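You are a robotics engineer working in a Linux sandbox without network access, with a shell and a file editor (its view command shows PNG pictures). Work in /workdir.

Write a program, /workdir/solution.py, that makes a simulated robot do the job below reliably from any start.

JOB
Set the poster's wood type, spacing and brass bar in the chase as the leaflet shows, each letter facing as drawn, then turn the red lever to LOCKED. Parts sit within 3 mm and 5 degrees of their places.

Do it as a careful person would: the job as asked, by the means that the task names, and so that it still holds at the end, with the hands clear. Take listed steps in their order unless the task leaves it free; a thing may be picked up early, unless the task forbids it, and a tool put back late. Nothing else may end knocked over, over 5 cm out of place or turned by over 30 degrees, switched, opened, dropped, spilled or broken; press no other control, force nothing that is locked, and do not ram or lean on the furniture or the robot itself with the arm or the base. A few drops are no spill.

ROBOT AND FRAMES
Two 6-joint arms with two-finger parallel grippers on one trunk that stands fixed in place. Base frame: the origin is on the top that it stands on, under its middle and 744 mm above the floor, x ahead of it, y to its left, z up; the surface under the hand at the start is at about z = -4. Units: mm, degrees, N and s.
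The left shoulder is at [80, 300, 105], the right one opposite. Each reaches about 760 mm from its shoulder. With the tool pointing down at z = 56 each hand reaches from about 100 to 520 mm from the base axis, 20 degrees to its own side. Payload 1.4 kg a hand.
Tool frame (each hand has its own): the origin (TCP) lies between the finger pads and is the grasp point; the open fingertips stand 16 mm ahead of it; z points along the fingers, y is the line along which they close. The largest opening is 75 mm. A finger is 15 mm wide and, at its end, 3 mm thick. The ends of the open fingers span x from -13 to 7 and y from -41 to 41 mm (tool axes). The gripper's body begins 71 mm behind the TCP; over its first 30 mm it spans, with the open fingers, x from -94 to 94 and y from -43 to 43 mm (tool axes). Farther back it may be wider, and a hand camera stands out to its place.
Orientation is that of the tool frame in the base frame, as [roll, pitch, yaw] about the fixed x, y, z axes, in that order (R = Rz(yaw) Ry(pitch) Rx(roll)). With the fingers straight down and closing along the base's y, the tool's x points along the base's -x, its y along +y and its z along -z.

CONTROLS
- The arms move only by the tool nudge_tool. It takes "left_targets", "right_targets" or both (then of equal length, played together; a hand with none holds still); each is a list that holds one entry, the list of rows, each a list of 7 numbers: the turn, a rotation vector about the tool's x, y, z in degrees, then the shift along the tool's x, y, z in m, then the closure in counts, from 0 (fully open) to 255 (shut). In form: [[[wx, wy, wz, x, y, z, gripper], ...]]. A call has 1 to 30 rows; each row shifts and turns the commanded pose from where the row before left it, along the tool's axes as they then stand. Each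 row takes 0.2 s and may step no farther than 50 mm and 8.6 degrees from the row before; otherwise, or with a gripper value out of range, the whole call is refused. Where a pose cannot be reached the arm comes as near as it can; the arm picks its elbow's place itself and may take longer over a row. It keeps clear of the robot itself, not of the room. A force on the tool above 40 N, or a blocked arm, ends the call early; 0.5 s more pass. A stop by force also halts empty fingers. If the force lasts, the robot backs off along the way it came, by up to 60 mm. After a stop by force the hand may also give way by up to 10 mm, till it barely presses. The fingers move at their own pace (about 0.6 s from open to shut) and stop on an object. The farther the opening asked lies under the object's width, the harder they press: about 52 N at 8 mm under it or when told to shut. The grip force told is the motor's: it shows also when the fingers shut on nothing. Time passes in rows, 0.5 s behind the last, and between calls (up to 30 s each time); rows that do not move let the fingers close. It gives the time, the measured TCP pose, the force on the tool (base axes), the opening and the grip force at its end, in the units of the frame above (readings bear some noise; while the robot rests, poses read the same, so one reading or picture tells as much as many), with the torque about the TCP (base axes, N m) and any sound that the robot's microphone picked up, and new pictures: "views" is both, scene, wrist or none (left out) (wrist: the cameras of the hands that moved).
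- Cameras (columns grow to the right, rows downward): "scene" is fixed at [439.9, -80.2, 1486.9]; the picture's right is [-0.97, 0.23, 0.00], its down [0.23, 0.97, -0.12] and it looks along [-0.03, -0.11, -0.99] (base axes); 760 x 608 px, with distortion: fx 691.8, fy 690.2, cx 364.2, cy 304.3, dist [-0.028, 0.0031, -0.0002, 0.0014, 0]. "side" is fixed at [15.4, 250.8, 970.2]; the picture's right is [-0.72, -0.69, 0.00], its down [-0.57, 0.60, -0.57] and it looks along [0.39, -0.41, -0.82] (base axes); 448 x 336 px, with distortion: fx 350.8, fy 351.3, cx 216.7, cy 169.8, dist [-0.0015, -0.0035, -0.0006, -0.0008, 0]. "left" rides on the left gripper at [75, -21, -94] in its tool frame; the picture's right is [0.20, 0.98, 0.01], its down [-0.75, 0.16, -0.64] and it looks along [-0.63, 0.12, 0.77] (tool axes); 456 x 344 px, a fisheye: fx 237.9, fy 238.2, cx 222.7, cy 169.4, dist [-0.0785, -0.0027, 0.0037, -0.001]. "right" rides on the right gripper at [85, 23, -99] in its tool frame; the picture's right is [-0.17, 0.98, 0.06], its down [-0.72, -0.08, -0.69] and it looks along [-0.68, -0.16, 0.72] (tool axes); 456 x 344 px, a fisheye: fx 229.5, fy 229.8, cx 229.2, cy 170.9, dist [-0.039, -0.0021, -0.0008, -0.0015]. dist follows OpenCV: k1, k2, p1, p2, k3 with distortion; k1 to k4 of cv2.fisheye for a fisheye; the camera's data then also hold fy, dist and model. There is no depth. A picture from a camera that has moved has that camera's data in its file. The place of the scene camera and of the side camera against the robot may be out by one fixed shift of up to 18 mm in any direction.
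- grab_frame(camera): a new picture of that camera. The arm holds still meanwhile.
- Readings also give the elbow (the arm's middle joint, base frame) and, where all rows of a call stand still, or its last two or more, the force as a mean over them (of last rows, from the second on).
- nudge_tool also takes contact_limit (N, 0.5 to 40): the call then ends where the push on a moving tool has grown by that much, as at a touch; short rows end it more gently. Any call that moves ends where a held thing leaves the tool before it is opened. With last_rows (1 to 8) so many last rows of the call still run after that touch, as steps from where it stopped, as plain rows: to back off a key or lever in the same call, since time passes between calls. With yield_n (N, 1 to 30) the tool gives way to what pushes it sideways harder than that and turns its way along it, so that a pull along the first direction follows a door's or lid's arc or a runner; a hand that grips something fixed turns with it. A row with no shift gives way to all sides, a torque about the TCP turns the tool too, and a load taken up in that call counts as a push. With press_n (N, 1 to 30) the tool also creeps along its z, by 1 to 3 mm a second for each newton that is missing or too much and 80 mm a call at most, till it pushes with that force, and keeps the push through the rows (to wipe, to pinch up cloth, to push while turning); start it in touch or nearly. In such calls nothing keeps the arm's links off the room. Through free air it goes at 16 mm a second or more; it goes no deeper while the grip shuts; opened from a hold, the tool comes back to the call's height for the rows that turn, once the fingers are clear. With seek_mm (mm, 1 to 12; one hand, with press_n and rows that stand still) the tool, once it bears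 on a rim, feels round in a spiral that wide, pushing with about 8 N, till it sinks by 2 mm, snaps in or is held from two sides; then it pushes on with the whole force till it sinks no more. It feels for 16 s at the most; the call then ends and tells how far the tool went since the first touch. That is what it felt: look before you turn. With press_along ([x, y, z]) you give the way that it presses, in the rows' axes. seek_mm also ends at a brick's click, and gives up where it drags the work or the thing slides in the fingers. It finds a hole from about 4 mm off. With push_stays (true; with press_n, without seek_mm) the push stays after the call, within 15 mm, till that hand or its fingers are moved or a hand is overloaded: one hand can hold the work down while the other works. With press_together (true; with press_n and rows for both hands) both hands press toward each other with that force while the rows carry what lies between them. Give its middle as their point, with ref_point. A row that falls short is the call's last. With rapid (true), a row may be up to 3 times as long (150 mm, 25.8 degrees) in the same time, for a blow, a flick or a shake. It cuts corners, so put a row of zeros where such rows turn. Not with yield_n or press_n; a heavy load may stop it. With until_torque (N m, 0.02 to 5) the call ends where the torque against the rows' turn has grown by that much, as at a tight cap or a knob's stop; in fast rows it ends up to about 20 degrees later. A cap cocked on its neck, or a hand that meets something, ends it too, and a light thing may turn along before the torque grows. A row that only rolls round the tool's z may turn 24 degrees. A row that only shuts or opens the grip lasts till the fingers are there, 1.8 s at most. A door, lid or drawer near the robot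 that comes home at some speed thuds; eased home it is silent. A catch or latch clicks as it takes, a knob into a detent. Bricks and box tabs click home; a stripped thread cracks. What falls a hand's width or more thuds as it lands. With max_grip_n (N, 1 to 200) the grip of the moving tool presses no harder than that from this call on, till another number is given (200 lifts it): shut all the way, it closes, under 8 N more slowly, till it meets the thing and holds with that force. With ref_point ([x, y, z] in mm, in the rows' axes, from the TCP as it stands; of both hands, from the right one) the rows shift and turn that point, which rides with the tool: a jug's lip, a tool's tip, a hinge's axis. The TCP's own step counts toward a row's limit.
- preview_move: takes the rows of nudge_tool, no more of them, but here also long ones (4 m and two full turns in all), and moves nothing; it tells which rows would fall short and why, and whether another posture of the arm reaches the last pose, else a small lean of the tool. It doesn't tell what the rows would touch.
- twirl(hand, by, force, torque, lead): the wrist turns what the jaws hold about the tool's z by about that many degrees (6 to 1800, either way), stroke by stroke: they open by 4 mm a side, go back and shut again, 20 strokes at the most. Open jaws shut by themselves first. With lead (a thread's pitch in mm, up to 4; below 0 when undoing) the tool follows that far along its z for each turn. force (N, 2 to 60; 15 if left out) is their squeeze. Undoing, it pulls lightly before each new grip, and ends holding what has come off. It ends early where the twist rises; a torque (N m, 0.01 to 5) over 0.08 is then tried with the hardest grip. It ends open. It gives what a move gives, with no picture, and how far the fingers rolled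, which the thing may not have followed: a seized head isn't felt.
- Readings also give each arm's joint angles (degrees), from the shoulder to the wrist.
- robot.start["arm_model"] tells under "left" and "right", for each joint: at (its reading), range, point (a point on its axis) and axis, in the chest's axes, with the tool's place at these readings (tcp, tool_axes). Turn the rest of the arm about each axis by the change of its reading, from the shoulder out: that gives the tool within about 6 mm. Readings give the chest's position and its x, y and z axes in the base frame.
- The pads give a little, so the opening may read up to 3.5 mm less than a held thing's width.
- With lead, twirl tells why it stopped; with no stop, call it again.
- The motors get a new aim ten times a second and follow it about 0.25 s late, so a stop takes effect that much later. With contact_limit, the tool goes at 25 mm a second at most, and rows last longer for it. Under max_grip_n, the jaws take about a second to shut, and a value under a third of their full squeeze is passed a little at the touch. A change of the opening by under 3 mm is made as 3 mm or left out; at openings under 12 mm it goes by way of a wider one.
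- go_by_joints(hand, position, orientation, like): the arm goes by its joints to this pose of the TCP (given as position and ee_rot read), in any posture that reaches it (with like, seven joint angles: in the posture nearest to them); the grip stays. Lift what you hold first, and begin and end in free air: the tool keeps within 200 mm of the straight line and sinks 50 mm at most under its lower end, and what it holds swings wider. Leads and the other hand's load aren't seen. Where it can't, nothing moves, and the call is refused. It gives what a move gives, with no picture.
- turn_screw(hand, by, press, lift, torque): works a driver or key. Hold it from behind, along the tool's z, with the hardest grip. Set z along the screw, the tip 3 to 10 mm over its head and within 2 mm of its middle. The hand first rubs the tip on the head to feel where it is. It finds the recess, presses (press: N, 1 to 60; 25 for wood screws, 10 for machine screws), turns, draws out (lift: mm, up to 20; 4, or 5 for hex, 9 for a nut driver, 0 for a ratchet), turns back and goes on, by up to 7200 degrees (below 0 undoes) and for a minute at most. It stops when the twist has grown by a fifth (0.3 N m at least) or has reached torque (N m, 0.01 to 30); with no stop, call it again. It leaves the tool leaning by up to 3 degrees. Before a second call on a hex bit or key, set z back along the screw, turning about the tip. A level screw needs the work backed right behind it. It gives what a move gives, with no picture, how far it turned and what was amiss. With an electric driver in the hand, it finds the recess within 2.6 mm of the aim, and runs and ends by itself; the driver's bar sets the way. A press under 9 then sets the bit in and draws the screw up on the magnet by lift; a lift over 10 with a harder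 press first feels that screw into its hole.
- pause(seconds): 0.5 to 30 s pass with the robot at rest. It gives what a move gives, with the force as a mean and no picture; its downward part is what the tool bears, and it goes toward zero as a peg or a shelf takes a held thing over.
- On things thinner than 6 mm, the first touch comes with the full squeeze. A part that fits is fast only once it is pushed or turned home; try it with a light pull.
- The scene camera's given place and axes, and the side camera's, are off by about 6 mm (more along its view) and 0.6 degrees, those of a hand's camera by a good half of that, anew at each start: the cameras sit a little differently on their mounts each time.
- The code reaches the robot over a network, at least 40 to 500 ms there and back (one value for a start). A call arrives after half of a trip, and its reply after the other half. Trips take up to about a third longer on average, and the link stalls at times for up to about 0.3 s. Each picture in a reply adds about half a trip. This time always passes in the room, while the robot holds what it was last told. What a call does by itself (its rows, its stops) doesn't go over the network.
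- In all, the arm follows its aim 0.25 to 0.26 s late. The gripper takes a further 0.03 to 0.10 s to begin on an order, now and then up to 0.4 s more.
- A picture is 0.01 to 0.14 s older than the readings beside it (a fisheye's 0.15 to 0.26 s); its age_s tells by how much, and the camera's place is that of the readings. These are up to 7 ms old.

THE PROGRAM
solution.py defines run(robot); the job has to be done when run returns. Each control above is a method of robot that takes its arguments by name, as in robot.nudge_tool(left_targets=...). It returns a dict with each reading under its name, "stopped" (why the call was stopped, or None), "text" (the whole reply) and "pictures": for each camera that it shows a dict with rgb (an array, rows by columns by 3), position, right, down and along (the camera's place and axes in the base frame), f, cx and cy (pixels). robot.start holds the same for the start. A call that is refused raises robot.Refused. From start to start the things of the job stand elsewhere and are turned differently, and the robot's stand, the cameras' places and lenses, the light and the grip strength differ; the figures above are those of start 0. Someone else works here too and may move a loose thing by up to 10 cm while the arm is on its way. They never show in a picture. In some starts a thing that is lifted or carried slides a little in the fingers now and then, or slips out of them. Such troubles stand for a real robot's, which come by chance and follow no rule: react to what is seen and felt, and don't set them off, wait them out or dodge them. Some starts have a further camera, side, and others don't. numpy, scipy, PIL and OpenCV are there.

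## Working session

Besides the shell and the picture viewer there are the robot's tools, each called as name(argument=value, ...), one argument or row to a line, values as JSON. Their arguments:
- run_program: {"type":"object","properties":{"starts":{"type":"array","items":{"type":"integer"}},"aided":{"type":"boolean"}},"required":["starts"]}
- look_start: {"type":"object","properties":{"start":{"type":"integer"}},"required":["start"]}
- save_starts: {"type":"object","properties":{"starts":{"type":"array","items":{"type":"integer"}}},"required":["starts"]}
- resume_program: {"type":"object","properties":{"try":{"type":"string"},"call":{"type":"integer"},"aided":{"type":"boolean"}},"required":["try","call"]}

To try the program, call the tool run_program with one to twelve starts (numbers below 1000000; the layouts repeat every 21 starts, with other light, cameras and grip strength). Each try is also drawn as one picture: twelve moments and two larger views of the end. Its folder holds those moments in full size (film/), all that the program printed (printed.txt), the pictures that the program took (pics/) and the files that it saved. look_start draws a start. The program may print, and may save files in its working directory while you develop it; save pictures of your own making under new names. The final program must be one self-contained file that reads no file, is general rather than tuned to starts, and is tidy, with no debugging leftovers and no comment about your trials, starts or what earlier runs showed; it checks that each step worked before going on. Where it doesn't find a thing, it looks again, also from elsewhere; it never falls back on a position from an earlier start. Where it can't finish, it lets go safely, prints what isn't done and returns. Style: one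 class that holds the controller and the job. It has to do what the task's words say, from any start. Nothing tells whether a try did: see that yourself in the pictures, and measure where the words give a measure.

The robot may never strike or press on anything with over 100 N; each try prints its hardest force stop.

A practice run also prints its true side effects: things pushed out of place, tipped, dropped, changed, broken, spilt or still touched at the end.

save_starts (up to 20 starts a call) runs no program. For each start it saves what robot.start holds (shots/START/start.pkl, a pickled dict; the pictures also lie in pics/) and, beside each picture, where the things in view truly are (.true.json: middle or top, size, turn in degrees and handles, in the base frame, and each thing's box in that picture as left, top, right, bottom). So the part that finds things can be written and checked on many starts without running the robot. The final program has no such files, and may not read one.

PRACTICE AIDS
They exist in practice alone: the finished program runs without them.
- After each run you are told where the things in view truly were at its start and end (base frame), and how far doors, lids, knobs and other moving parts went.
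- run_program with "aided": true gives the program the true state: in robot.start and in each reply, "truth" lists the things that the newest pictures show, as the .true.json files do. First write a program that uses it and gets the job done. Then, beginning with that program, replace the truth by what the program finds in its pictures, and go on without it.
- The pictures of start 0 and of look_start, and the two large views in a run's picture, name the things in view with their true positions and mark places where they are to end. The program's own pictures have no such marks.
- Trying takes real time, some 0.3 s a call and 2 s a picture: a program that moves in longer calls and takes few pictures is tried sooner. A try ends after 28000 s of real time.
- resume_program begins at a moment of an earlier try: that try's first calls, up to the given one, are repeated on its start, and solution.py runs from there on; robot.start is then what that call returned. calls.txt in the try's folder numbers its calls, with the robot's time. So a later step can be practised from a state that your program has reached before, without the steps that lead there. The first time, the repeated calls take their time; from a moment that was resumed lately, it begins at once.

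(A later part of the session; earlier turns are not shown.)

```bash
cd /workdir; cat > geo.py <<'EOF'
import numpy as np, cv2
from scipy.spatial.transform import Rotation

JOINTS = [0, 1, 3, 4, 5, 6]

def rot(v):
    return cv2.Rodrigues(np.asarray(v, float).reshape(3, 1))[0]

def rotvec(R):
    return Rotation.from_matrix(R).as_rotvec()

def rz(a):
    c, s = np.cos(a), np.sin(a)
    return np.array([[c, -s, 0], [s, c, 0], [0, 0, 1.0]])

def frame(R=None, p=(0, 0, 0)):
    T = np.eye(4)
    if R is not None:
        T[:3, :3] = R
    T[:3, 3] = p
    return T

def inv(T):
    return frame(T[:3, :3].T, -T[:3, :3].T @ T[:3, 3])

def apply(T, P):
    return np.asarray(P, float) @ T[:3, :3].T + T[:3, 3]

def wrap(a):
    return (a + np.pi) % (2 * np.pi) - np.pi

DOWN = np.diag([-1.0, 1.0, -1.0])

def read_pose(r, h):
    return frame(Rotation.from_euler('xyz', r[h + '_ee_rot'], degrees=True).as_matrix(), r[h + '_position'])

def read_joints(r, h):
    return np.radians(r[h + '_joint angles'])[JOINTS]

def cam_pose(pic):
    R = np.array([pic['right'], pic['down'], pic['along']], float).T
    U, _, V = np.linalg.svd(R)
    return frame(U @ V, pic['position'])

def make_chain(start, h):
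    m = start['arm_model'][h]
    C = frame(np.array(start['chest axes'], float).T, start['chest position'])
    ax = np.array(m['axis'], float)[JOINTS] @ C[:3, :3].T
    U, _, V = np.linalg.svd(np.array(m['tool_axes'], float).T)
    return dict(at=np.radians(m['at'])[JOINTS], range=np.radians(m['range'])[JOINTS],
                point=apply(C, np.array(m['point'], float)[JOINTS]), axis=ax / np.linalg.norm(ax, axis=1)[:, None],
                tool=C @ frame(U @ V, m['tcp']))

def fk_full(ch, q):
    R, p = np.eye(3), np.zeros(3)
    pts, axes = np.zeros((6, 3)), np.zeros((6, 3))
    for j in range(6):
        pts[j], axes[j] = R @ ch['point'][j] + p, R @ ch['axis'][j]
        R = R @ rot(ch['axis'][j] * (q[j] - ch['at'][j]))
        p = pts[j] - R @ ch['point'][j]
    return frame(R, p) @ ch['tool'], pts, axes

def fk(ch, q):
    return fk_full(ch, q)[0]

def jac(T, pts, axes):
    return np.vstack([np.cross(axes, T[:3, 3] - pts).T, axes.T])

def ik(ch, G, q, iters=25):
    q = np.array(q, float)
    W = np.array([1, 1, 1, 200, 200, 200.0])
    for _ in range(iters):
        T, pts, axes = fk_full(ch, q)
        e = W * np.r_[G[:3, 3] - T[:3, 3], rotvec(G[:3, :3] @ T[:3, :3].T)]
        if np.abs(e).max() < 1e-3:
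            return q
        J = jac(T, pts, axes) * W[:, None]
        d = np.linalg.solve(J.T @ J + 1.0 * np.eye(6), J.T @ e)
        q += d * min(1, 0.5 / np.abs(d).max())
    return None

def project(cam, P):
    """camera-frame points -> pixels"""
    P = np.asarray(P, float)
    k = cam['dist']
    if cam['model'] == 'fisheye':
        r = np.hypot(P[..., 0], P[..., 1]) + 1e-12
        t = np.minimum(np.arctan2(r, P[..., 2]), 1.5)
        t2 = t * t
        g = t * (1 + t2 * (k[0] + t2 * (k[1] + t2 * (k[2] + t2 * k[3])))) / r
        x, y = P[..., 0] * g, P[..., 1] * g
    else:
        z = np.maximum(P[..., 2], 1e-6)
        a, b = np.clip(P[..., 0] / z, -1.5, 1.5), np.clip(P[..., 1] / z, -1.5, 1.5)
        r2 = a * a + b * b
        g = 1 + r2 * (k[0] + r2 * (k[1] + r2 * k[4]))
        x = a * g + 2 * k[2] * a * b + k[3] * (r2 + 2 * a * a)
        y = b * g + k[2] * (r2 + 2 * b * b) + 2 * k[3] * a * b
    return np.stack([cam['f'] * x + cam['cx'], cam['fy'] * y + cam['cy']], -1)

def rays(cam, uv):
    uv = np.asarray(uv, float)
    x, y = (uv[..., 0] - cam['cx']) / cam['f'], (uv[..., 1] - cam['cy']) / cam['fy']
    k = cam['dist']
    if cam['model'] == 'fisheye':
        d = np.hypot(x, y) + 1e-12
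        t = d.copy()
        for _ in range(12):
            t2 = t * t
            t = np.minimum(d / (1 + t2 * (k[0] + t2 * (k[1] + t2 * (k[2] + t2 * k[3])))), 1.5)
        s = np.sin(t) / d
        return np.stack([x * s, y * s, np.cos(t)], -1)
    a, b = x.copy(), y.copy()
    for _ in range(8):
        r2 = a * a + b * b
        g = 1 + r2 * (k[0] + r2 * (k[1] + r2 * k[4]))
        a, b = ((x - 2 * k[2] * a * b - k[3] * (r2 + 2 * a * a)) / g,
                (y - k[2] * (r2 + 2 * b * b) - 2 * k[3] * a * b) / g)
    d = np.stack([a, b, np.ones_like(a)], -1)
    return d / np.linalg.norm(d, axis=-1, keepdims=True)

def on_plane(cam, T, uv, z):
    d = rays(cam, uv) @ T[:3, :3].T
    return T[:3, 3] + d * ((z - T[2, 3]) / d[..., 2])[..., None]

def solve(ch, G):
    """joints for a tool pose, elbow up"""
    b = ch['point'][0]
    w = apply(G, [-44, 0, -170])
    az = np.arctan2(w[1] - b[1], w[0] - b[0])
    yaw = np.arctan2(-G[0, 1], G[1, 1])
    s = np.sign(ch['axis'][0][2])
    q = ik(ch, G, [s * az, 0.35, 1.5, 1.2, np.pi / 2, s * wrap(az - yaw)])
    if q is None: return None
    q[5] = wrap(q[5])
    m = np.radians(1.5)
    if (q < ch['range'][:, 0] + m).any() or (q > ch['range'][:, 1] - m).any(): return None
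    return q
EOF
cat > exp_base.py <<'EOF'
import pickle
class Exp:
    def __init__(s, robot):
        s.robot=robot; s.r=robot.start; s.log=[dict(tag='start',r=robot.start)]
        s.ch={h:make_chain(robot.start,h) for h in ('left','right')}
        s.cmd={h:read_pose(s.r,h) for h in s.ch}
        s.qc={h:ik(s.ch[h],s.cmd[h],read_joints(s.r,h)) for h in s.ch}
        s.g={h:0 for h in s.ch}
    def qm(s,h): return ik(s.ch[h],read_pose(s.r,h),read_joints(s.r,h))
    def send(s,h,Ts,tag='',**k):
        rows=[];c=s.cmd[h]
        for T in Ts:
            D=inv(c)@T; rows.append([*map(float,np.degrees(rotvec(D[:3,:3]))),*map(float,D[:3,3]/1000),s.g[h]]); c=T
        views=k.pop('views','none')
        for i in range(0,len(rows),30):
            s.r=s.robot.nudge_tool(**{h+'_targets':[rows[i:i+30]]},views=views if i+30>=len(rows) else 'none',**k)
        s.cmd[h]=c; s.qc[h]=ik(s.ch[h],c,read_joints(s.r,h))
        s.log.append(dict(tag=tag,h=h,r=s.r,cmd=c,qc=s.qc[h],qm=s.qm(h),g=s.g[h]))
        extra=[l for l in s.r['text'].split('\n') if not l.startswith(('left_','right_','chest','t:','left joints','right joints'))]
        print(tag,h,np.round(c[:3,3],1),np.round(read_pose(s.r,h)[:3,3]-c[:3,3],1),np.round(np.degrees(s.qm(h)-s.qc[h]),2),s.r[h+'_ft_force'],s.r[h+'_gripper_width'],s.r['stopped'],extra)
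        return s.r
    def goq(s,h,q,still=2,**k):
        q0=s.qc[h]; n=1
        while True:
            Ts=[fk(s.ch[h],q0+(q-q0)*i/n) for i in range(n+1)]
            D=[inv(a)@b for a,b in zip(Ts,Ts[1:])]
            if all(np.linalg.norm(d[:3,3])<35 and np.linalg.norm(rotvec(d[:3,:3]))<np.radians(8) for d in D): break
            n+=1
        return s.send(h,Ts[1:]+[Ts[-1]]*still,**k)
    def go(s,h,p,yaw=0,tilt=(0,0),**k):
        G=frame(rot([*np.radians(tilt),0])@rz(np.radians(yaw))@DOWN,p)
        q=solve(s.ch[h],G)
        if q is None: print('no ik',p,yaw,tilt); return None
        return s.goq(h,q,**k)
    def save(s): pickle.dump(s.log,open('log.pkl','wb'))
EOF
cat > e1.py <<'EOF'
def run(robot):
    e=Exp(robot); h='right'; rng=np.random.default_rng(1)
    e.go(h,[170,-540,150],-30)
    e.go('left',[100,620,150],60)
    e.go(h,[330,-230,140],0)
    n=0
    while n<44:
        p=[rng.uniform(250,410),rng.uniform(-310,-130),rng.uniform(55,160)]
        yaw=rng.choice([-90,0,90,rng.uniform(-110,110)])+8
        tilt=rng.uniform(-20,20,2)*(n%2)
        if e.go(h,p,yaw,tilt,tag='cal',views='wrist') is not None: n+=1
    e.go(h,[330,-230,100],0)
    for j in range(6):
        for sg in (1,-1):
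            for i in range(8):
                q=e.qc[h].copy(); q[j]+=np.radians(0.2)*sg
                e.goq(h,q,still=0,tag='j%d'%j)
    T={t['name']+str(i):t for i,t in enumerate(robot.start['truth'])}
    for k,t in T.items():
        c=np.array(t['centre'])
        r=np.hypot(c[0]-60,c[1]+300); az=np.arctan2(c[1]+300,c[0]-60)
        if r<200 or r>530 or np.hypot(*c[:2])<200: continue
        u=np.array([np.cos(az),np.sin(az),0])
        for dy,z in ((0,75),(80,60),(-80,90)):
            yw=az+np.radians(dy); p=c+np.array([np.cos(yw),np.sin(yw),0])*(40 if c[0]<400 else 0); p[2]=z
            for tl in (0,10,20):
                if e.go(h,p,np.degrees(yw),(tl*u[1],-tl*u[0]),tag=k,views='wrist') is not None: break
    e.go(h,[300,-300,150],0)
    e.go(h,[100,-620,150],-60,views='both',tag='park')
    e.save()
EOF
cat geo.py exp_base.py e1.py > solution.py
```

```text
(no output)
```

run_program(
  starts=[0],
  aided=true,
)

```text
start 0: the program ran to its end; ended at 366 s after 176 calls; force stops 0; side effects: none; picture: runs/004_start0/film.png
truly, at the start (base frame, mm): poster letter p middle [569.0, -585.0, 8.0], turned -178.0 degrees; poster letter r middle [349.0, 126.0, 8.0], turned -49.0 degrees; poster letter i middle [199.0, -48.0, 8.0], turned 46.0 degrees; poster letter n middle [587.0, -511.0, 8.0], turned -57.0 degrees; poster letter t middle [326.0, -387.0, 8.0], turned 172.0 degrees; narrow spacing block middle [466.0, 90.0, 4.0], turned 88.0 degrees; reglet strip middle [376.0, -614.0, 4.0], turned -130.0 degrees; poster letter f middle [301.0, 171.0, 8.0], turned 124.0 degrees; poster letter a middle [303.0, -45.0, 8.0], turned -178.0 degrees; poster letter i middle [141.0, -281.0, 8.0], turned -63.0 degrees; poster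 letter r middle [128.0, -483.0, 8.0], turned 111.0 degrees; wide spacing block middle [126.0, -18.0, 4.0], turned 0.0 degrees; reglet strip middle [380.0, -496.0, 4.0], turned 178.0 degrees; poster letter m middle [264.0, -391.0, 8.0], turned -76.0 degrees; poster letter a middle [220.0, -712.0, 8.0], turned 159.0 degrees; poster letter y middle [222.0, 56.0, 8.0], turned -136.0 degrees
truly, at the end (base frame, mm): poster letter p middle [569.0, -585.0, 8.0], turned -178.0 degrees; poster letter r middle [349.0, 126.0, 8.0], turned -49.0 degrees; poster letter i middle [199.0, -48.0, 8.0], turned 46.0 degrees; poster letter n middle [587.0, -511.0, 8.0], turned -57.0 degrees; poster letter t middle [326.0, -387.0, 8.0], turned 172.0 degrees; narrow spacing block middle [466.0, 90.0, 4.0], turned 88.0 degrees; reglet strip middle [376.0, -614.0, 4.0], turned -130.0 degrees; poster letter f middle [301.0, 171.0, 8.0], turned 124.0 degrees; poster letter a middle [303.0, -45.0, 8.0], turned -178.0 degrees; poster letter i middle [141.0, -281.0, 8.0], turned -63.0 degrees; poster letter r middle [128.0, -483.0, 8.0], turned 111.0 degrees; wide spacing block middle [126.0, -18.0, 4.0], turned 0.0 degrees; reglet strip middle [309.0, -540.0, 4.0], turned 178.0 degrees; poster letter m middle [264.0, -391.0, 8.0], turned -76.0 degrees; poster letter a middle [220.0, -712.0, 8.0], turned 159.0 degrees; poster letter y middle [222.0, 56.0, 8.0], turned -136.0 degrees
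9 None []
poster letter a8 right [330.6 -16.   75. ] [ 2.   4.4 -5.8] [ 0.02  1.75 -1.52  0.17 -0.4   0.4 ] [2.0, 2.7, 0.0] 74.9 None []
poster letter a8 right [279.3 -12.8  60. ] [ 2.1 -0.4 -4.1] [-0.43  1.33 -0.93  0.51 -0.17  0.55] [1.0, 2.2, 0.5] 74.9 None []
poster letter a8 right [336.3 -67.1  90. ] [ 1.   0.1 -5.5] [ 0.03  1.01 -0.17 -0.16  0.18 -0.29] [-0.2, -0.2, -1.1] 74.9 None []
reglet strip12 right [ 414.1 -516.9   75. ] [-1.4 -0.7  2.2] [ 0.02 -1.04  1.21 -0.76  0.71  0.73] [-3.2, 2.6, -2.2] 74.9 None []
reglet strip12 right [ 406.5 -466.    60. ] [ 0.2 -2.5 -3.7] [-0.28  1.29 -1.03  0.49  0.23  0.94] [2.6, -1.6, 0.3] 74.9 None []
reglet strip12 right [ 365.3 -533.2   90. ] [-0.4  1.8 -7.6] [ 0.3   0.6   0.83 -0.59  0.34 -0.08] [-0.2, 0.1, -1.4] 74.9 None []
poster letter m13 right [ 300.5 -407.3   75. ] [-0.3 -0.4 -1.4] [-0.17  0.68 -0.34  0.36  0.09  0.69] [0.7, -0.9, 0.8] 74.9 None []
poster letter m13 right [ 286.4 -357.9   60. ] [ 0.7 -0.4 -1.3] [-0.31  0.72 -0.38  0.01 -0.2   0.75] [1.1, -1.1, 0.3] 74.9 None []
poster letter m13 right [ 254.3 -429.8   90. ] [ 0.3  0.6 -4.6] [ 0.35  0.42  0.65 -0.77  0.28  0.21] [0.1, 0.2, 0.0] 74.9 None []
no ik [ 234.48037923 -749.28697651   75.        ] -68.77634349723378 (np.float64(-0.0), np.float64(0.0))
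poster letter a14 right [ 234.5 -749.3   75. ] [-1.6 -1.3  4. ] [-0.17 -1.39  1.71 -1.22  0.23  0.15] [-0.4, -0.6, 0.5] 74.9 None []
poster letter a14 right [ 259.2 -704.2   60. ] [-3.7 -0.4 -5.6] [-0.42  0.42  0.59 -0.43  0.1   0.61] [3.2, -2.8, 0.9] 74.9 None []
no ik [ 185.79398791 -732.73520525   90.        ] -148.7763434972338 (np.float64(-0.0), np.float64(0.0))
poster letter a14 right [ 185.8 -732.7   90. ] [-0.8  1.3 -6.2] [ 0.05  0.36  0.7  -0.39  0.32 -0.1 ] [0.7, -3.5, -0.1] 74.9 None []
no ik [238.56752664  92.40765113  75.        ] 65.5317981708773 (np.float64(0.0), np.float64(0.0))
poster letter y15 right [238.6  92.4  75. ] [4.6 2.4 0.5] [-0.51  0.67 -1.22  0.15 -0.14  0.32] [-1.0, -0.8, 0.4] 74.9 None []
poster letter y15 right [189.   78.6  60. ] [ 6.5  2.8 -6.1] [-0.9   1.56 -1.09 -0.32 -0.17  0.43] [1.0, 2.4, -1.6] 74.9 None []
poster letter y15 right [260.7  46.   90. ] [ 1.9  1.  -8.2] [-0.05  1.29 -0.14 -0.46  0.17 -0.32] [-1.6, -0.2, -1.8] 74.9 None []
 right [ 300. -300.  150.] [ 6.2  1.5 -2.8] [ 0.44  0.95 -0.43 -0.91  0.41  1.04] [2.1, 0.9, 0.7] 74.9 None []
park right [ 100. -620.  150.] [-0.5  4.4 -1.9] [ 0.06 -1.29  2.19 -1.09  0.25  0.86] [-0.8, 2.0, -2.0] 74.9 None []
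```

```bash
cd /workdir; ls runs; f=$(ls -d runs/*|tail -1); head -24 $f/printed.txt | cut -c1-200; grep -E "^j[0134]" $f/printed.txt | cut -c1-3,33-140; tail -5 $f/printed.txt;  grep -v "None \[\]" $f/printed.txt | cut -c1-400
```

```text
002_start0
004_start0
 right [ 170. -540.  150.] [-0.5  0.8  0.3] [ 0.31 -0.29  0.29 -0.03  0.45 -0.29] [-0.9, 2.9, -2.1] 74.9 None []
 left [100. 620. 150.] [ 1.2  0.7 -3.7] [ 0.34  1.01 -0.36  0.26  0.43  0.54] [0.6, 0.2, -0.5] 74.9 None []
 right [ 330. -230.  140.] [-3.3 -2.6  0.5] [-0.47 -0.52  0.57  0.29 -0.28 -0.47] [-3.2, -0.6, -2.1] 74.9 None []
cal right [ 331.9 -138.9   70.1] [ 0.2 -1.1 -0.7] [-0.28  0.47 -0.36  0.38 -0.12 -0.58] [2.8, -0.6, 1.1] 74.9 None []
cal right [ 315.5 -211.1   57.9] [-0.3  1.4 -1.2] [ 0.22  0.43 -0.16  0.08 -0.07  0.19] [1.1, 1.0, -0.4] 74.9 None []
cal right [ 376.1 -255.4  102.6] [-2.4  1.   0.3] [ 0.4  -0.71  0.87 -0.35  0.4   0.4 ] [-2.8, 0.6, 0.0] 74.9 None []
cal right [ 370.1 -259.5  105.9] [-1.5  0.4  1.2] [ 0.36 -0.83  0.67 -0.44  0.68  0.49] [-2.9, 0.9, -1.4] 74.9 None []
cal right [ 336.6 -260.2   71.9] [ 1.3 -0.3 -1.6] [-0.3   0.7  -0.43  0.13 -0.4  -0.3 ] [1.8, 1.1, -0.1] 74.9 None []
cal right [ 374.3 -199.7  151.3] [-1.  -1.7  0.5] [-0.24 -0.38  0.36 -0.13 -0.03  0.47] [-1.6, -1.0, -1.6] 74.9 None []
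cal right [ 260.  -194.6  144.5] [ 0.9 -1.7 -0. ] [-0.56  0.37 -0.29  0.33 -0.29 -0.81] [0.8, -0.9, 1.7] 74.9 None []
cal right [ 331.7 -174.5   70.5] [-1.7 -1.9  1.1] [ 0.07 -0.51  0.4   0.12  0.52 -0.33] [-4.0, 0.6, 0.3] 74.9 None []
cal right [ 280.7 -165.6   75.1] [ 1.2 -0.  -0.1] [-0.4   0.72 -0.59  0.28 -0.41 -0.81] [1.9, -0.5, -0.2] 74.9 None []
cal right [ 325.5 -260.7   55.7] [ 0.5 -0.3  0.2] [ 0.23 -0.32  0.24 -0.38  0.53  0.17] [-2.3, 0.0, -0.5] 74.9 None []
cal right [ 295.1 -271.3  122.1] [ 2.8  0.8 -1.8] [-0.23  0.78 -0.35 -0.36 -0.27  0.28] [1.1, -0.8, 0.2] 74.9 None []
no ik [393.15453795138774, -233.91095674982128, 116.89771651882505] -96.61205095146009 [ 6.93839549 16.76354479]
no ik [382.2920527290754, -150.60635199220957, 124.33731495465496] 98.0 [-11.5330103   13.25099339]
cal right [ 260.  -161.4   72.3] [-1.9 -1.7  1.4] [-0.3  -0.64  0.45  0.12 -0.31 -0.4 ] [-1.6, -1.2, -0.2] 74.9 None []
cal right [ 278.6 -238.7   55.6] [ 0.7 -0.5 -0.7] [ 0.09  0.51 -0.2   0.04  0.41  0.19] [-0.4, 1.1, 0.0] 74.9 None []
cal right [ 310.9 -179.4  123.7] [-0.8 -0.7  0.2] [ 0.28 -0.53  0.38 -0.28  0.57 -0.22] [-2.8, 0.2, -1.3] 74.9 None []
cal right [ 379.6 -248.5  112.1] [-3.1  2.2  0.8] [ 0.32 -0.58  0.59  0.   -0.22 -0.3 ] [-2.3, 1.1, -1.1] 74.9 None []
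cal right [ 261.7 -263.6  135.1] [ 1.9  1.7 -1.9] [-0.31  0.85 -0.42 -0.19 -0.52  0.41] [1.2, -0.3, 1.1] 74.9 None []
cal right [ 317.3 -190.3  102.9] [-3.7 -0.6  0.2] [ 0.46 -0.69  0.78  0.03  0.49 -0.04] [-2.6, -0.6, -1.1] 74.9 None []
cal right [ 321.7 -243.8   66.5] [ 0.7  2.  -0.1] [ 0.32  0.88 -0.85  0.65 -0.14 -0.1 ] [0.8, 1.1, 1.4] 74.9 None []
cal right [ 300.1 -206.2  157. ] [-0.2 -2.3 -6.1] [-0.22  0.75  0.62 -0.25  0.44 -0.21] [-0.4, -0.5, -1.6] 74.9 None []
j0 [-2.  -1.6 -0.8] [ 0.1  -0.08  0.33  0.17  0.52 -0.2 ] [-2.8, -0.2, -0.3] 74.9 None []
j0 [-1.1 -2.   0.1] [-0.03 -0.14  0.16  0.18  0.47 -0.23] [-1.7, -0.7, -0.3] 74.9 None []
j0 [-1.  -2.4 -0.1] [-0.13 -0.13  0.19  0.14  0.47 -0.23] [-2.6, -0.9, -0.4] 74.9 None []
j0 [-0.3 -2.9 -0.1] [-0.26 -0.02  0.06  0.16  0.47 -0.16] [-2.2, -0.3, -0.9] 74.9 None []
j0 [-0.  -3.  -0.2] [-0.36 -0.09  0.15  0.02  0.39 -0.06] [-0.9, -1.9, -0.8] 74.9 None []
j0 [-0.6 -2.3 -0.3] [-0.14 -0.05  0.14  0.11  0.47 -0.14] [-1.5, -0.8, -0.2] 74.9 None []
j0 [-0.2 -2.4 -0.3] [-0.22  0.    0.08  0.1   0.37 -0.12] [-1.4, -1.3, -0.2] 74.9 None []
j0 [-0.1 -2.9 -0.4] [-0.35 -0.01  0.13  0.07  0.37 -0.05] [-1.2, -0.9, -1.4] 74.9 None []
j0 [-0.4 -2.4 -0.2] [-0.22 -0.04  0.11  0.11  0.37 -0.12] [-1.0, -0.7, -2.0] 74.9 None []
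j0 [-0.5 -1.5 -0.2] [-0.06 -0.01  0.07  0.12  0.37 -0.05] [-2.2, -0.8, -1.6] 74.9 None []
j0 [-0.6 -1.1 -0.2] [ 0.04 -0.01  0.08  0.12  0.37 -0.06] [-1.7, -0.1, -1.1] 74.9 None []
j0 [-0.6 -1.  -0.2] [ 0.01 -0.02  0.08  0.1   0.27 -0.09] [-1.2, 0.4, 0.4] 74.9 None []
j0 [-0.9 -0.9 -0.2] [ 0.03 -0.07  0.15  0.09  0.27 -0.07] [-2.1, -0.2, -0.3] 74.9 None []
j0 [-0.7 -0.5 -0. ] [ 0.11 -0.02  0.04  0.14  0.27 -0.09] [-2.7, -0.3, -1.0] 74.9 None []
j0 [-0.7 -0.6  0.2] [ 0.08 -0.02 -0.01  0.19  0.27 -0.12] [-0.6, 1.2, -1.2] 74.9 None []
j0 .5 -0.2  0.1] [ 0.18 -0.05  0.04  0.08  0.29 -0.12] [-1.2, 1.1, 0.0] 74.9 None []
j1 [-0.1  0.3  0.9] [ 0.25 -0.14 -0.07  0.08  0.29 -0.05] [-2.0, -0.2, 0.3] 74.9 None []
j1 [-0.3 -0.4  0.4] [ 0.09 -0.12  0.03  0.04  0.23 -0.11] [-1.1, 0.4, 0.2] 74.9 None []
j1 [-0.  -0.5  1.2] [ 0.06 -0.28  0.01  0.03  0.23 -0.14] [-2.3, -0.2, -0.5] 74.9 None []
j1 [-0.1 -0.7  0.9] [ 0.05 -0.19 -0.01  0.07  0.26 -0.15] [-2.6, -1.0, -0.8] 74.9 None []
j1 [-0.4 -0.6  0.2] [ 0.08 -0.03 -0.01  0.12  0.27 -0.12] [-2.6, 0.5, -1.1] 74.9 None []
j1 [-0.2 -0.6  1.1] [ 0.09 -0.3   0.06  0.03  0.29 -0.11] [-0.5, 0.5, -1.2] 74.9 None []
j1 [-0.5 -0.8  1.5] [ 0.05 -0.38  0.06  0.1   0.25 -0.16] [-2.3, -0.6, -0.1] 74.9 None []
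j1 [-0.5 -0.5  1. ] [ 0.11 -0.33  0.12  0.01  0.3  -0.1 ] [-2.4, -1.2, -1.6] 74.9 None []
j1 [-0.1 -0.6 -0.1] [ 0.08  0.05 -0.03  0.08  0.28 -0.12] [-2.4, 0.2, -0.8] 74.9 None []
j1 [-0.1 -0.5 -0.9] [ 0.1   0.25 -0.06  0.1   0.28 -0.11] [-1.1, -0.2, -0.4] 74.9 None []
j1 [ 0.8 -0.7 -1.5] [-0.    0.44 -0.16 -0.01  0.23 -0.21] [1.2, 1.0, -0.6] 74.9 None []
j1 [ 0.5 -0.7 -2.4] [ 0.01  0.58 -0.08 -0.02  0.23 -0.19] [-0.8, -0.4, -0.2] 74.9 None []
j1 [ 0.6 -0.7 -3.3] [ 0.01  0.8  -0.11 -0.02  0.23 -0.2 ] [0.2, -0.2, -1.0] 74.9 None []
j1 [ 0.5 -0.6 -3.9] [ 0.02  1.   -0.17  0.05  0.23 -0.18] [-0.7, -0.5, -1.3] 74.9 None []
j1 [ 1.3 -0.1 -3.6] [ 0.12  1.   -0.28 -0.03  0.31 -0.08] [0.8, 0.0, 0.2] 74.9 None []
j1 .  -0.3 -4.5] [ 0.09  1.22 -0.28  0.05  0.29 -0.11] [0.3, -0.3, 0.1] 74.9 None []
j3 [ 0.  -0.7 -4.2] [ 0.02  0.97 -0.06  0.07  0.25 -0.08] [-2.2, -0.5, -2.5] 74.9 None []
j3 [ 0.9 -0.6 -4.3] [ 0.01  0.9   0.01 -0.23  0.27 -0.09] [0.3, 1.1, -0.4] 74.9 None []
j3 [ 1.8 -0.2 -3.9] [ 0.07  0.81 -0.04 -0.39  0.29 -0.03] [2.0, 0.8, 0.4] 74.9 None []
j3 [ 0.4 -0.6 -3.6] [ 0.05  0.78  0.01 -0.09  0.28 -0.06] [-0.6, 0.3, -0.8] 74.9 None []
j3 [ 1.1 -0.7 -3.7] [-0.    0.74  0.03 -0.28  0.28 -0.11] [-0.1, 0.7, -0.3] 74.9 None []
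j3 [ 1.9 -0.4 -3.8] [ 0.02  0.74  0.01 -0.45  0.28 -0.09] [1.1, 1.2, -0.1] 74.9 None []
j3 [ 0.8 -0.4 -3.6] [ 0.05  0.8  -0.02 -0.17  0.27 -0.06] [0.5, 0.4, -0.9] 74.9 None []
j3 [ 1.3 -0.1 -3.6] [ 0.08  0.73  0.01 -0.33  0.27 -0.03] [0.7, -0.2, -0.7] 74.9 None []
j3 [ 0.5 -0.3 -3.5] [ 0.08  0.74  0.03 -0.16  0.27 -0.03] [0.2, 0.2, -0.9] 74.9 None []
j3 [-0.2 -0.7 -3.5] [ 0.03  0.84 -0.06  0.12  0.25 -0.08] [-0.8, -1.1, -0.9] 74.9 None []
j3 [-0.4 -0.7 -3.3] [ 0.06  0.8  -0.04  0.16  0.29 -0.04] [-0.3, 0.6, -0.9] 74.9 None []
j3 [-1.3 -0.9 -3.2] [ 0.07  0.78  0.    0.33  0.29 -0.04] [-0.8, 1.1, -1.1] 74.9 None []
j3 [-1.3 -0.8 -2.7] [ 0.1   0.86 -0.21  0.56  0.31 -0.01] [0.7, -0.1, -0.6] 74.9 None []
j3 [-2.1 -1.2 -2.5] [ 0.04  0.87 -0.22  0.76  0.31 -0.06] [-0.6, 0.0, -1.1] 74.9 None []
j3 [ 0.6 -0.6 -2.8] [ 0.01  0.69 -0.11 -0.01  0.24 -0.1 ] [-0.1, 0.0, 0.1] 74.9 None []
j3 .4 -0.8 -2.5] [ 0.    0.74 -0.17  0.3   0.22 -0.1 ] [1.4, 1.3, -0.5] 74.9 None []
j4 [-0.7 -0.4 -2.5] [-0.02  0.69 -0.11  0.29  0.02 -0.13] [0.6, 0.2, -0.6] 74.9 None []
j4 [-0.9  0.1 -2.4] [ 0.14  0.75 -0.18  0.37  0.11 -0.06] [-0.1, 0.2, -0.7] 74.9 None []
j4 [-0.5 -0.  -2.5] [-0.    0.73 -0.16  0.26 -0.07 -0.1 ] [-0.9, 0.9, -0.9] 74.9 None []
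j4 [-0.5  0.5 -2.5] [-0.02  0.75 -0.18  0.27 -0.27 -0.12] [0.3, 0.6, -0.1] 74.9 None []
j4 [-0.6  0.7 -2.5] [-0.03  0.75 -0.18  0.29 -0.37 -0.13] [-0.6, -0.4, 0.0] 74.9 None []
j4 [-0.6 -0.1 -2.4] [ 0.04  0.76 -0.2   0.33  0.04 -0.06] [-0.3, 0.2, -1.4] 74.9 None []
j4 [-0.6  0.5 -2.4] [ 0.03  0.78 -0.22  0.34 -0.16 -0.07] [0.3, 0.6, -0.8] 74.9 None []
j4 [-0.7  0.7 -2.4] [-0.02  0.76 -0.21  0.33 -0.36 -0.12] [-0.7, -0.2, -1.0] 74.9 None []
j4 [-0.6  0.2 -2.4] [-0.02  0.76 -0.21  0.33 -0.16 -0.12] [0.3, 0.9, -0.4] 74.9 None []
j4 [-0.6  0.  -2.5] [ 0.05  0.76 -0.18  0.31  0.04 -0.04] [0.3, -0.5, 0.3] 74.9 None []
j4 [-0.4 -0.6 -2.6] [ 0.05  0.76 -0.18  0.31  0.24 -0.04] [0.5, -0.6, -0.5] 74.9 None []
j4 [-0.3 -1.  -2.6] [ 0.02  0.75 -0.17  0.29  0.34 -0.08] [-0.8, 0.0, -1.9] 74.9 None []
j4 [-0.3 -1.4 -2.5] [ 0.02  0.72 -0.15  0.28  0.44 -0.18] [0.2, 0.1, 0.4] 74.9 None []
j4 [ 0.  -1.3 -2.4] [-0.01  0.73 -0.2   0.25  0.35 -0.21] [1.3, 1.1, 0.5] 74.9 None []
j4 [-0.  -1.7 -2.6] [-0.    0.79 -0.22  0.31  0.53 -0.2 ] [0.2, 0.1, 0.1] 74.9 None []
j4 .  -1.9 -2.6] [ 0.07  0.78 -0.22  0.31  0.73 -0.13] [0.5, -0.7, -0.2] 74.9 None []
poster letter y15 right [238.6  92.4  75. ] [4.6 2.4 0.5] [-0.51  0.67 -1.22  0.15 -0.14  0.32] [-1.0, -0.8, 0.4] 74.9 None []
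poster letter y15 right [189.   78.6  60. ] [ 6.5  2.8 -6.1] [-0.9   1.56 -1.09 -0.32 -0.17  0.43] [1.0, 2.4, -1.6] 74.9 None []
poster letter y15 right [260.7  46.   90. ] [ 1.9  1.  -8.2] [-0.05  1.29 -0.14 -0.46  0.17 -0.32] [-1.6, -0.2, -1.8] 74.9 None []
 right [ 300. -300.  150.] [ 6.2  1.5 -2.8] [ 0.44  0.95 -0.43 -0.91  0.41  1.04] [2.1, 0.9, 0.7] 74.9 None []
park right [ 100. -620.  150.] [-0.5  4.4 -1.9] [ 0.06 -1.29  2.19 -1.09  0.25  0.86] [-0.8, 2.0, -2.0] 74.9 None []
no ik [393.15453795138774, -233.91095674982128, 116.89771651882505] -96.61205095146009 [ 6.93839549 16.76354479]
no ik [382.2920527290754, -150.60635199220957, 124.33731495465496] 98.0 [-11.5330103   13.25099339]
no ik [324.5493185862823, -293.4239861759591, 121.33398018128963] 98.0 [-18.71674606  12.29691124]
no ik [371.45625625 159.10160956  75.        ] 55.84688399262338 (np.float64(0.0), np.float64(0.0))
no ik [371.45625625 159.10160956  75.        ] 55.84688399262338 (np.float64(8.27540238931678), np.float64(-5.614064062236031))
no ik [371.45625625 159.10160956  75.        ] 55.84688399262338 (np.float64(16.55080477863356), np.float64(-11.228128124472063))
no ik [320.30076625 153.86312944  60.        ] 135.8468839926234 (np.float64(0.0), np.float64(0.0))
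no ik [385.4982097  109.63293892  90.        ] -24.153116007376614 (np.float64(0.0), np.float64(0.0))
no ik [385.4982097  109.63293892  90.        ] -24.153116007376614 (np.float64(8.27540238931678), np.float64(-5.614064062236031))
no ik [ 404.37391961 -642.19433784   75.        ] -44.81810924750282 (np.float64(-0.0), np.float64(0.0))
no ik [ 353.16107694 -646.8387514    90.        ] -124.81810924750283 (np.float64(-0.0), np.float64(0.0))
no ik [319.22042562 206.60921356  75.        ] 62.90220544874541 (np.float64(0.0), np.float64(0.0))
no ik [319.22042562 206.60921356  75.        ] 62.90220544874541 (np.float64(8.902303389420329), np.float64(-4.555106405202334))
no ik [319.22042562 206.60921356  75.        ] 62.90220544874541 (np.float64(17.804606778840657), np.float64(-9.110212810404668))
no ik [269.09571412 195.12709146  60.        ] 142.9022054487454 (np.float64(0.0), np.float64(0.0))
no ik [269.09571412 195.12709146  60.        ] 142.9022054487454 (np.float64(8.902303389420329), np.float64(-4.555106405202334))
no ik [339.2321733  159.23985863  90.        ] -17.097794551254587 (np.float64(0.0), np.float64(0.0))
no ik [339.2321733  159.23985863  90.        ] -17.097794551254587 (np.float64(8.902303389420329), np.float64(-4.555106405202334))
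no ik [ 234.48037923 -749.28697651   75.        ] -68.77634349723378 (np.float64(-0.0), np.float64(0.0))
no ik [ 185.79398791 -732.73520525   90.        ] -148.7763434972338 (np.float64(-0.0), np.float64(0.0))
no ik [238.56752664  92.40765113  75.        ] 65.5317981708773 (np.float64(0.0), np.float64(0.0))
```

```bash
cd /workdir; cat > util.py <<'EOF'
import pickle, numpy as np, cv2, glob
from PIL import Image
def load(n):
    return pickle.load(open(glob.glob(f'/workdir/runs/{n:03d}_*')[0]+'/log.pkl','rb'))
def sheet(ims,out,cols=3):
    h=max(i.shape[0] for i in ims);w=max(i.shape[1] for i in ims)
    W=np.zeros((h*((len(ims)+cols-1)//cols),w*cols,3),np.uint8)
    for k,i in enumerate(ims):
        if i.ndim==2: i=np.dstack([i]*3)
        W[(k//cols)*h:(k//cols)*h+i.shape[0],(k%cols)*w:(k%cols)*w+i.shape[1]]=np.clip(i,0,255)
    Image.fromarray(W).save(out)
def up(im,s): return cv2.resize(im,None,fx=s,fy=s,interpolation=cv2.INTER_CUBIC)
def gam(im,g=0.6): return (255*(im/255.)**g).astype(np.uint8)
def dots(im,uv,s,col=(0,255,0),r=1):
    for p in np.asarray(uv).reshape(-1,2):
        if np.isfinite(p).all() and abs(p).max()<1e4: cv2.circle(im,(int(((p[0]+.5)*s-.5)*16),int(((p[1]+.5)*s-.5)*16)),int(r*16),col,-1,cv2.LINE_AA,4)
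def text(im,t,p=(3,14),col=(255,255,0),sc=0.45): cv2.putText(im,str(t),(int(p[0]),int(p[1])),0,sc,col,1,cv2.LINE_AA); return im
EOF
python3 -c "
from util import *
L=load(4)
C=[l for l in L if l['tag']=='cal']
P=[l for l in L if l['tag'].startswith(('poster','narrow','reglet'))]
ims=[text(up(gam(l['r']['pictures']['right']['rgb'][::-1,::-1]),1.4),i) for i,l in list(enumerate(C))[:6]]+[text(up(gam(P[i]['r']['pictures']['right']['rgb'][::-1,::-1]),1.4),P[i]['tag']) for i in (2,3,9)]
sheet(ims,'v/a.png',3)
"
```

```text
(no output)
```

View /workdir/v/a.png

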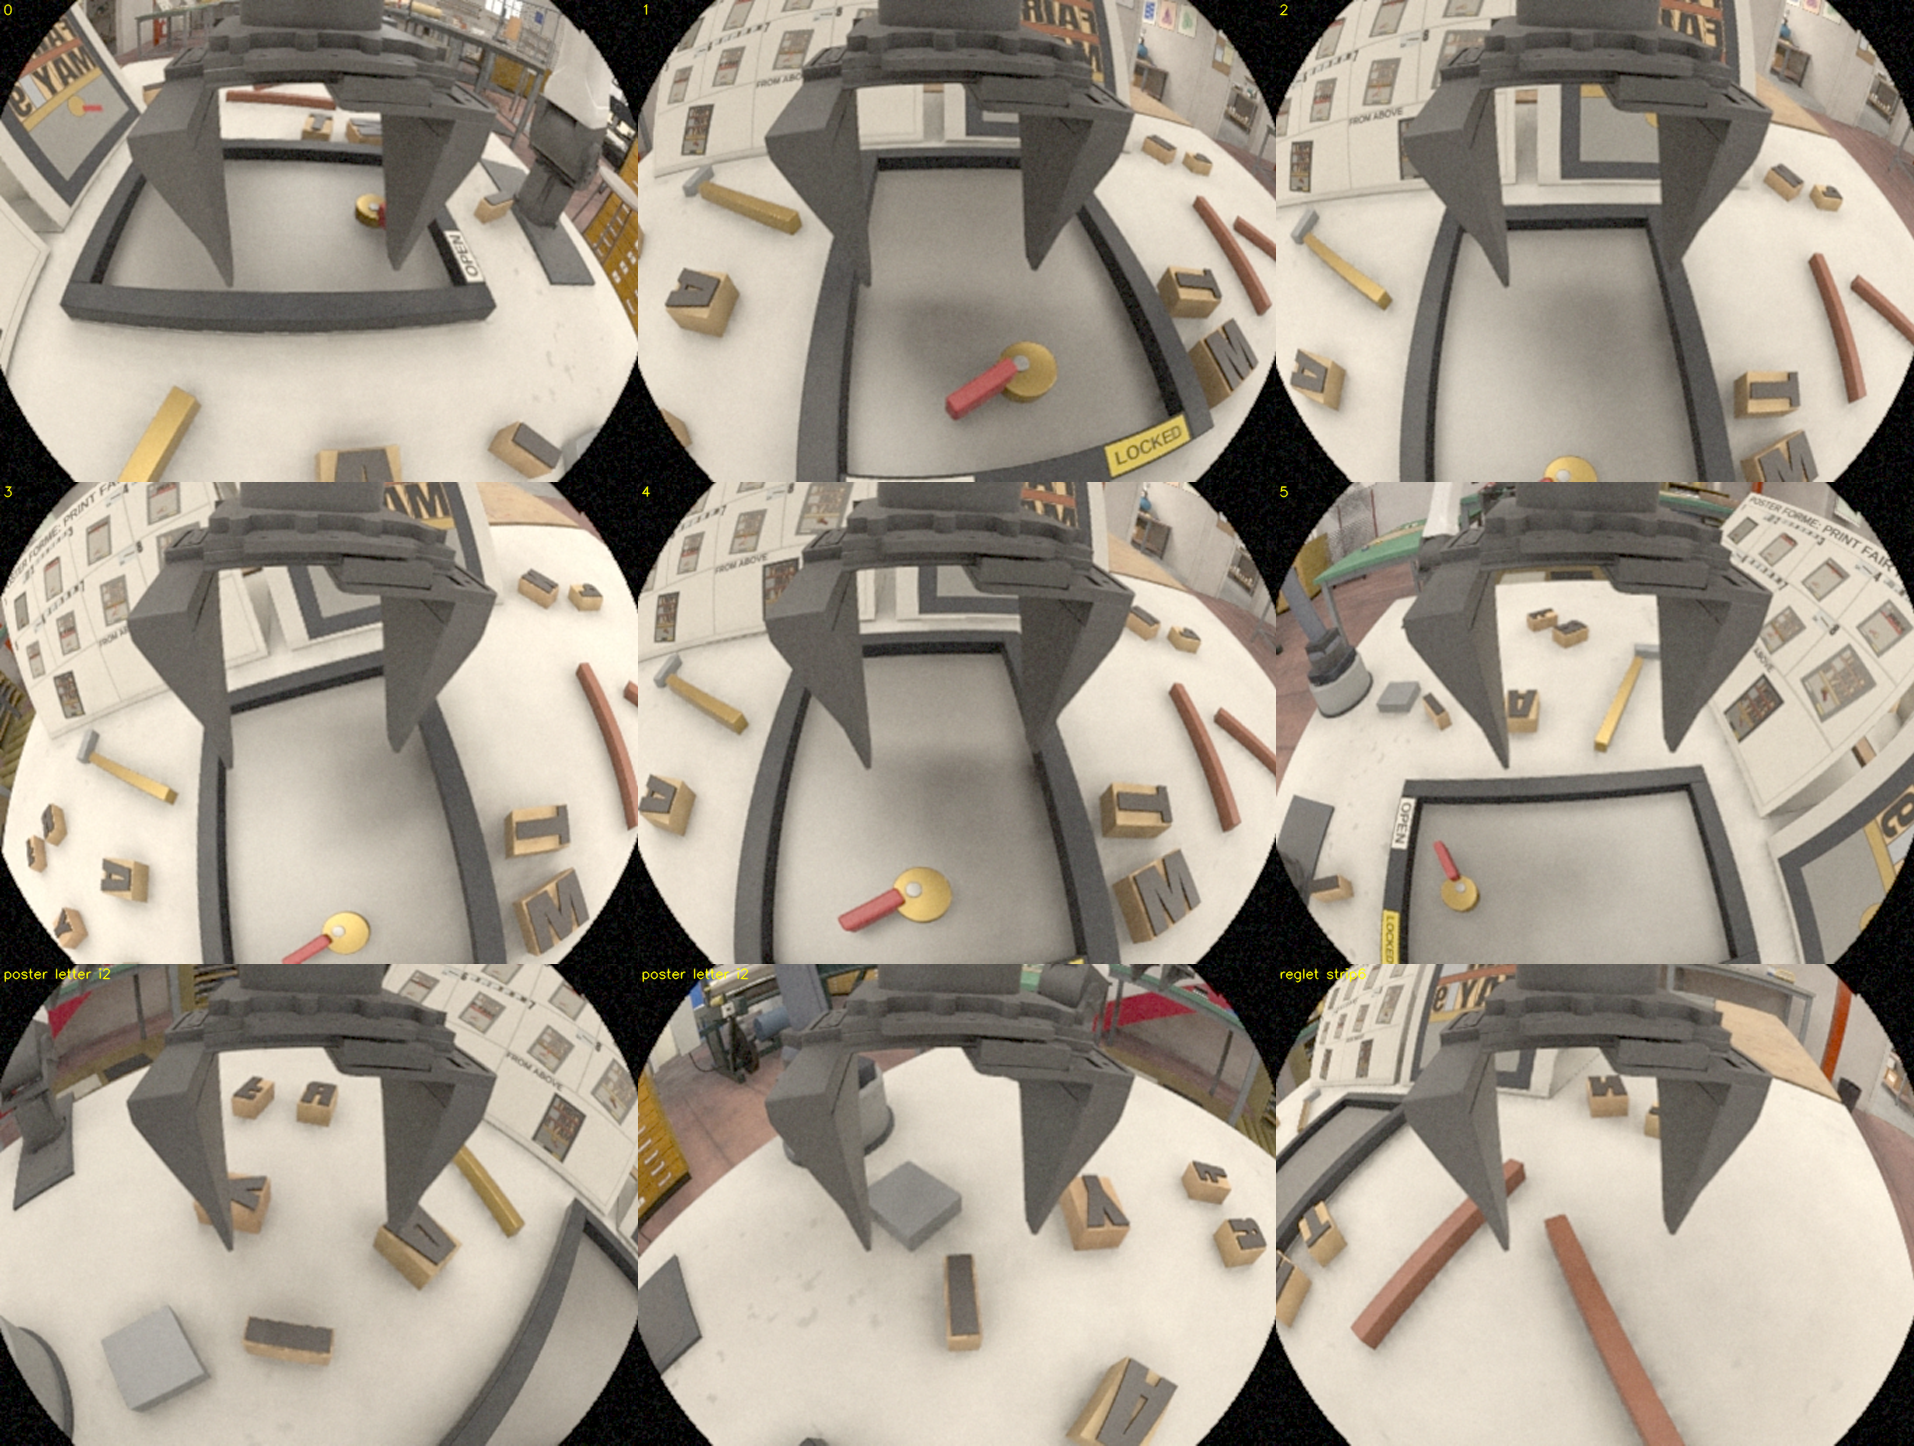

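```bash
cd /workdir; cat > a1.py <<'EOF'
from util import *; from geo import *
L=load(4)
def topview(pic,T,z,x0,x1,y0,y1,res):
    X,Y=np.meshgrid(np.arange(x1,x0,-res),np.arange(y1,y0,-res),indexing='ij')
    uv=project(pic,apply(inv(T),np.stack([X,Y,np.full_like(X,z,dtype=float)],-1))).astype(np.float32)
    return cv2.remap(pic['rgb'],uv[...,0],uv[...,1],cv2.INTER_CUBIC)
pic=L[-1]['r']['pictures']['scene']
a=topview(pic,cam_pose(pic),15,-100,750,-850,450,1.0)
for x in range(-100,750,100):
    for y in range(-800,450,100): cv2.drawMarker(a,(450-y,750-x),(0,0,255),0,6)
sheet([a],'v/a.png',1)
EOF
python3 a1.py
```

```text
(no output)
```

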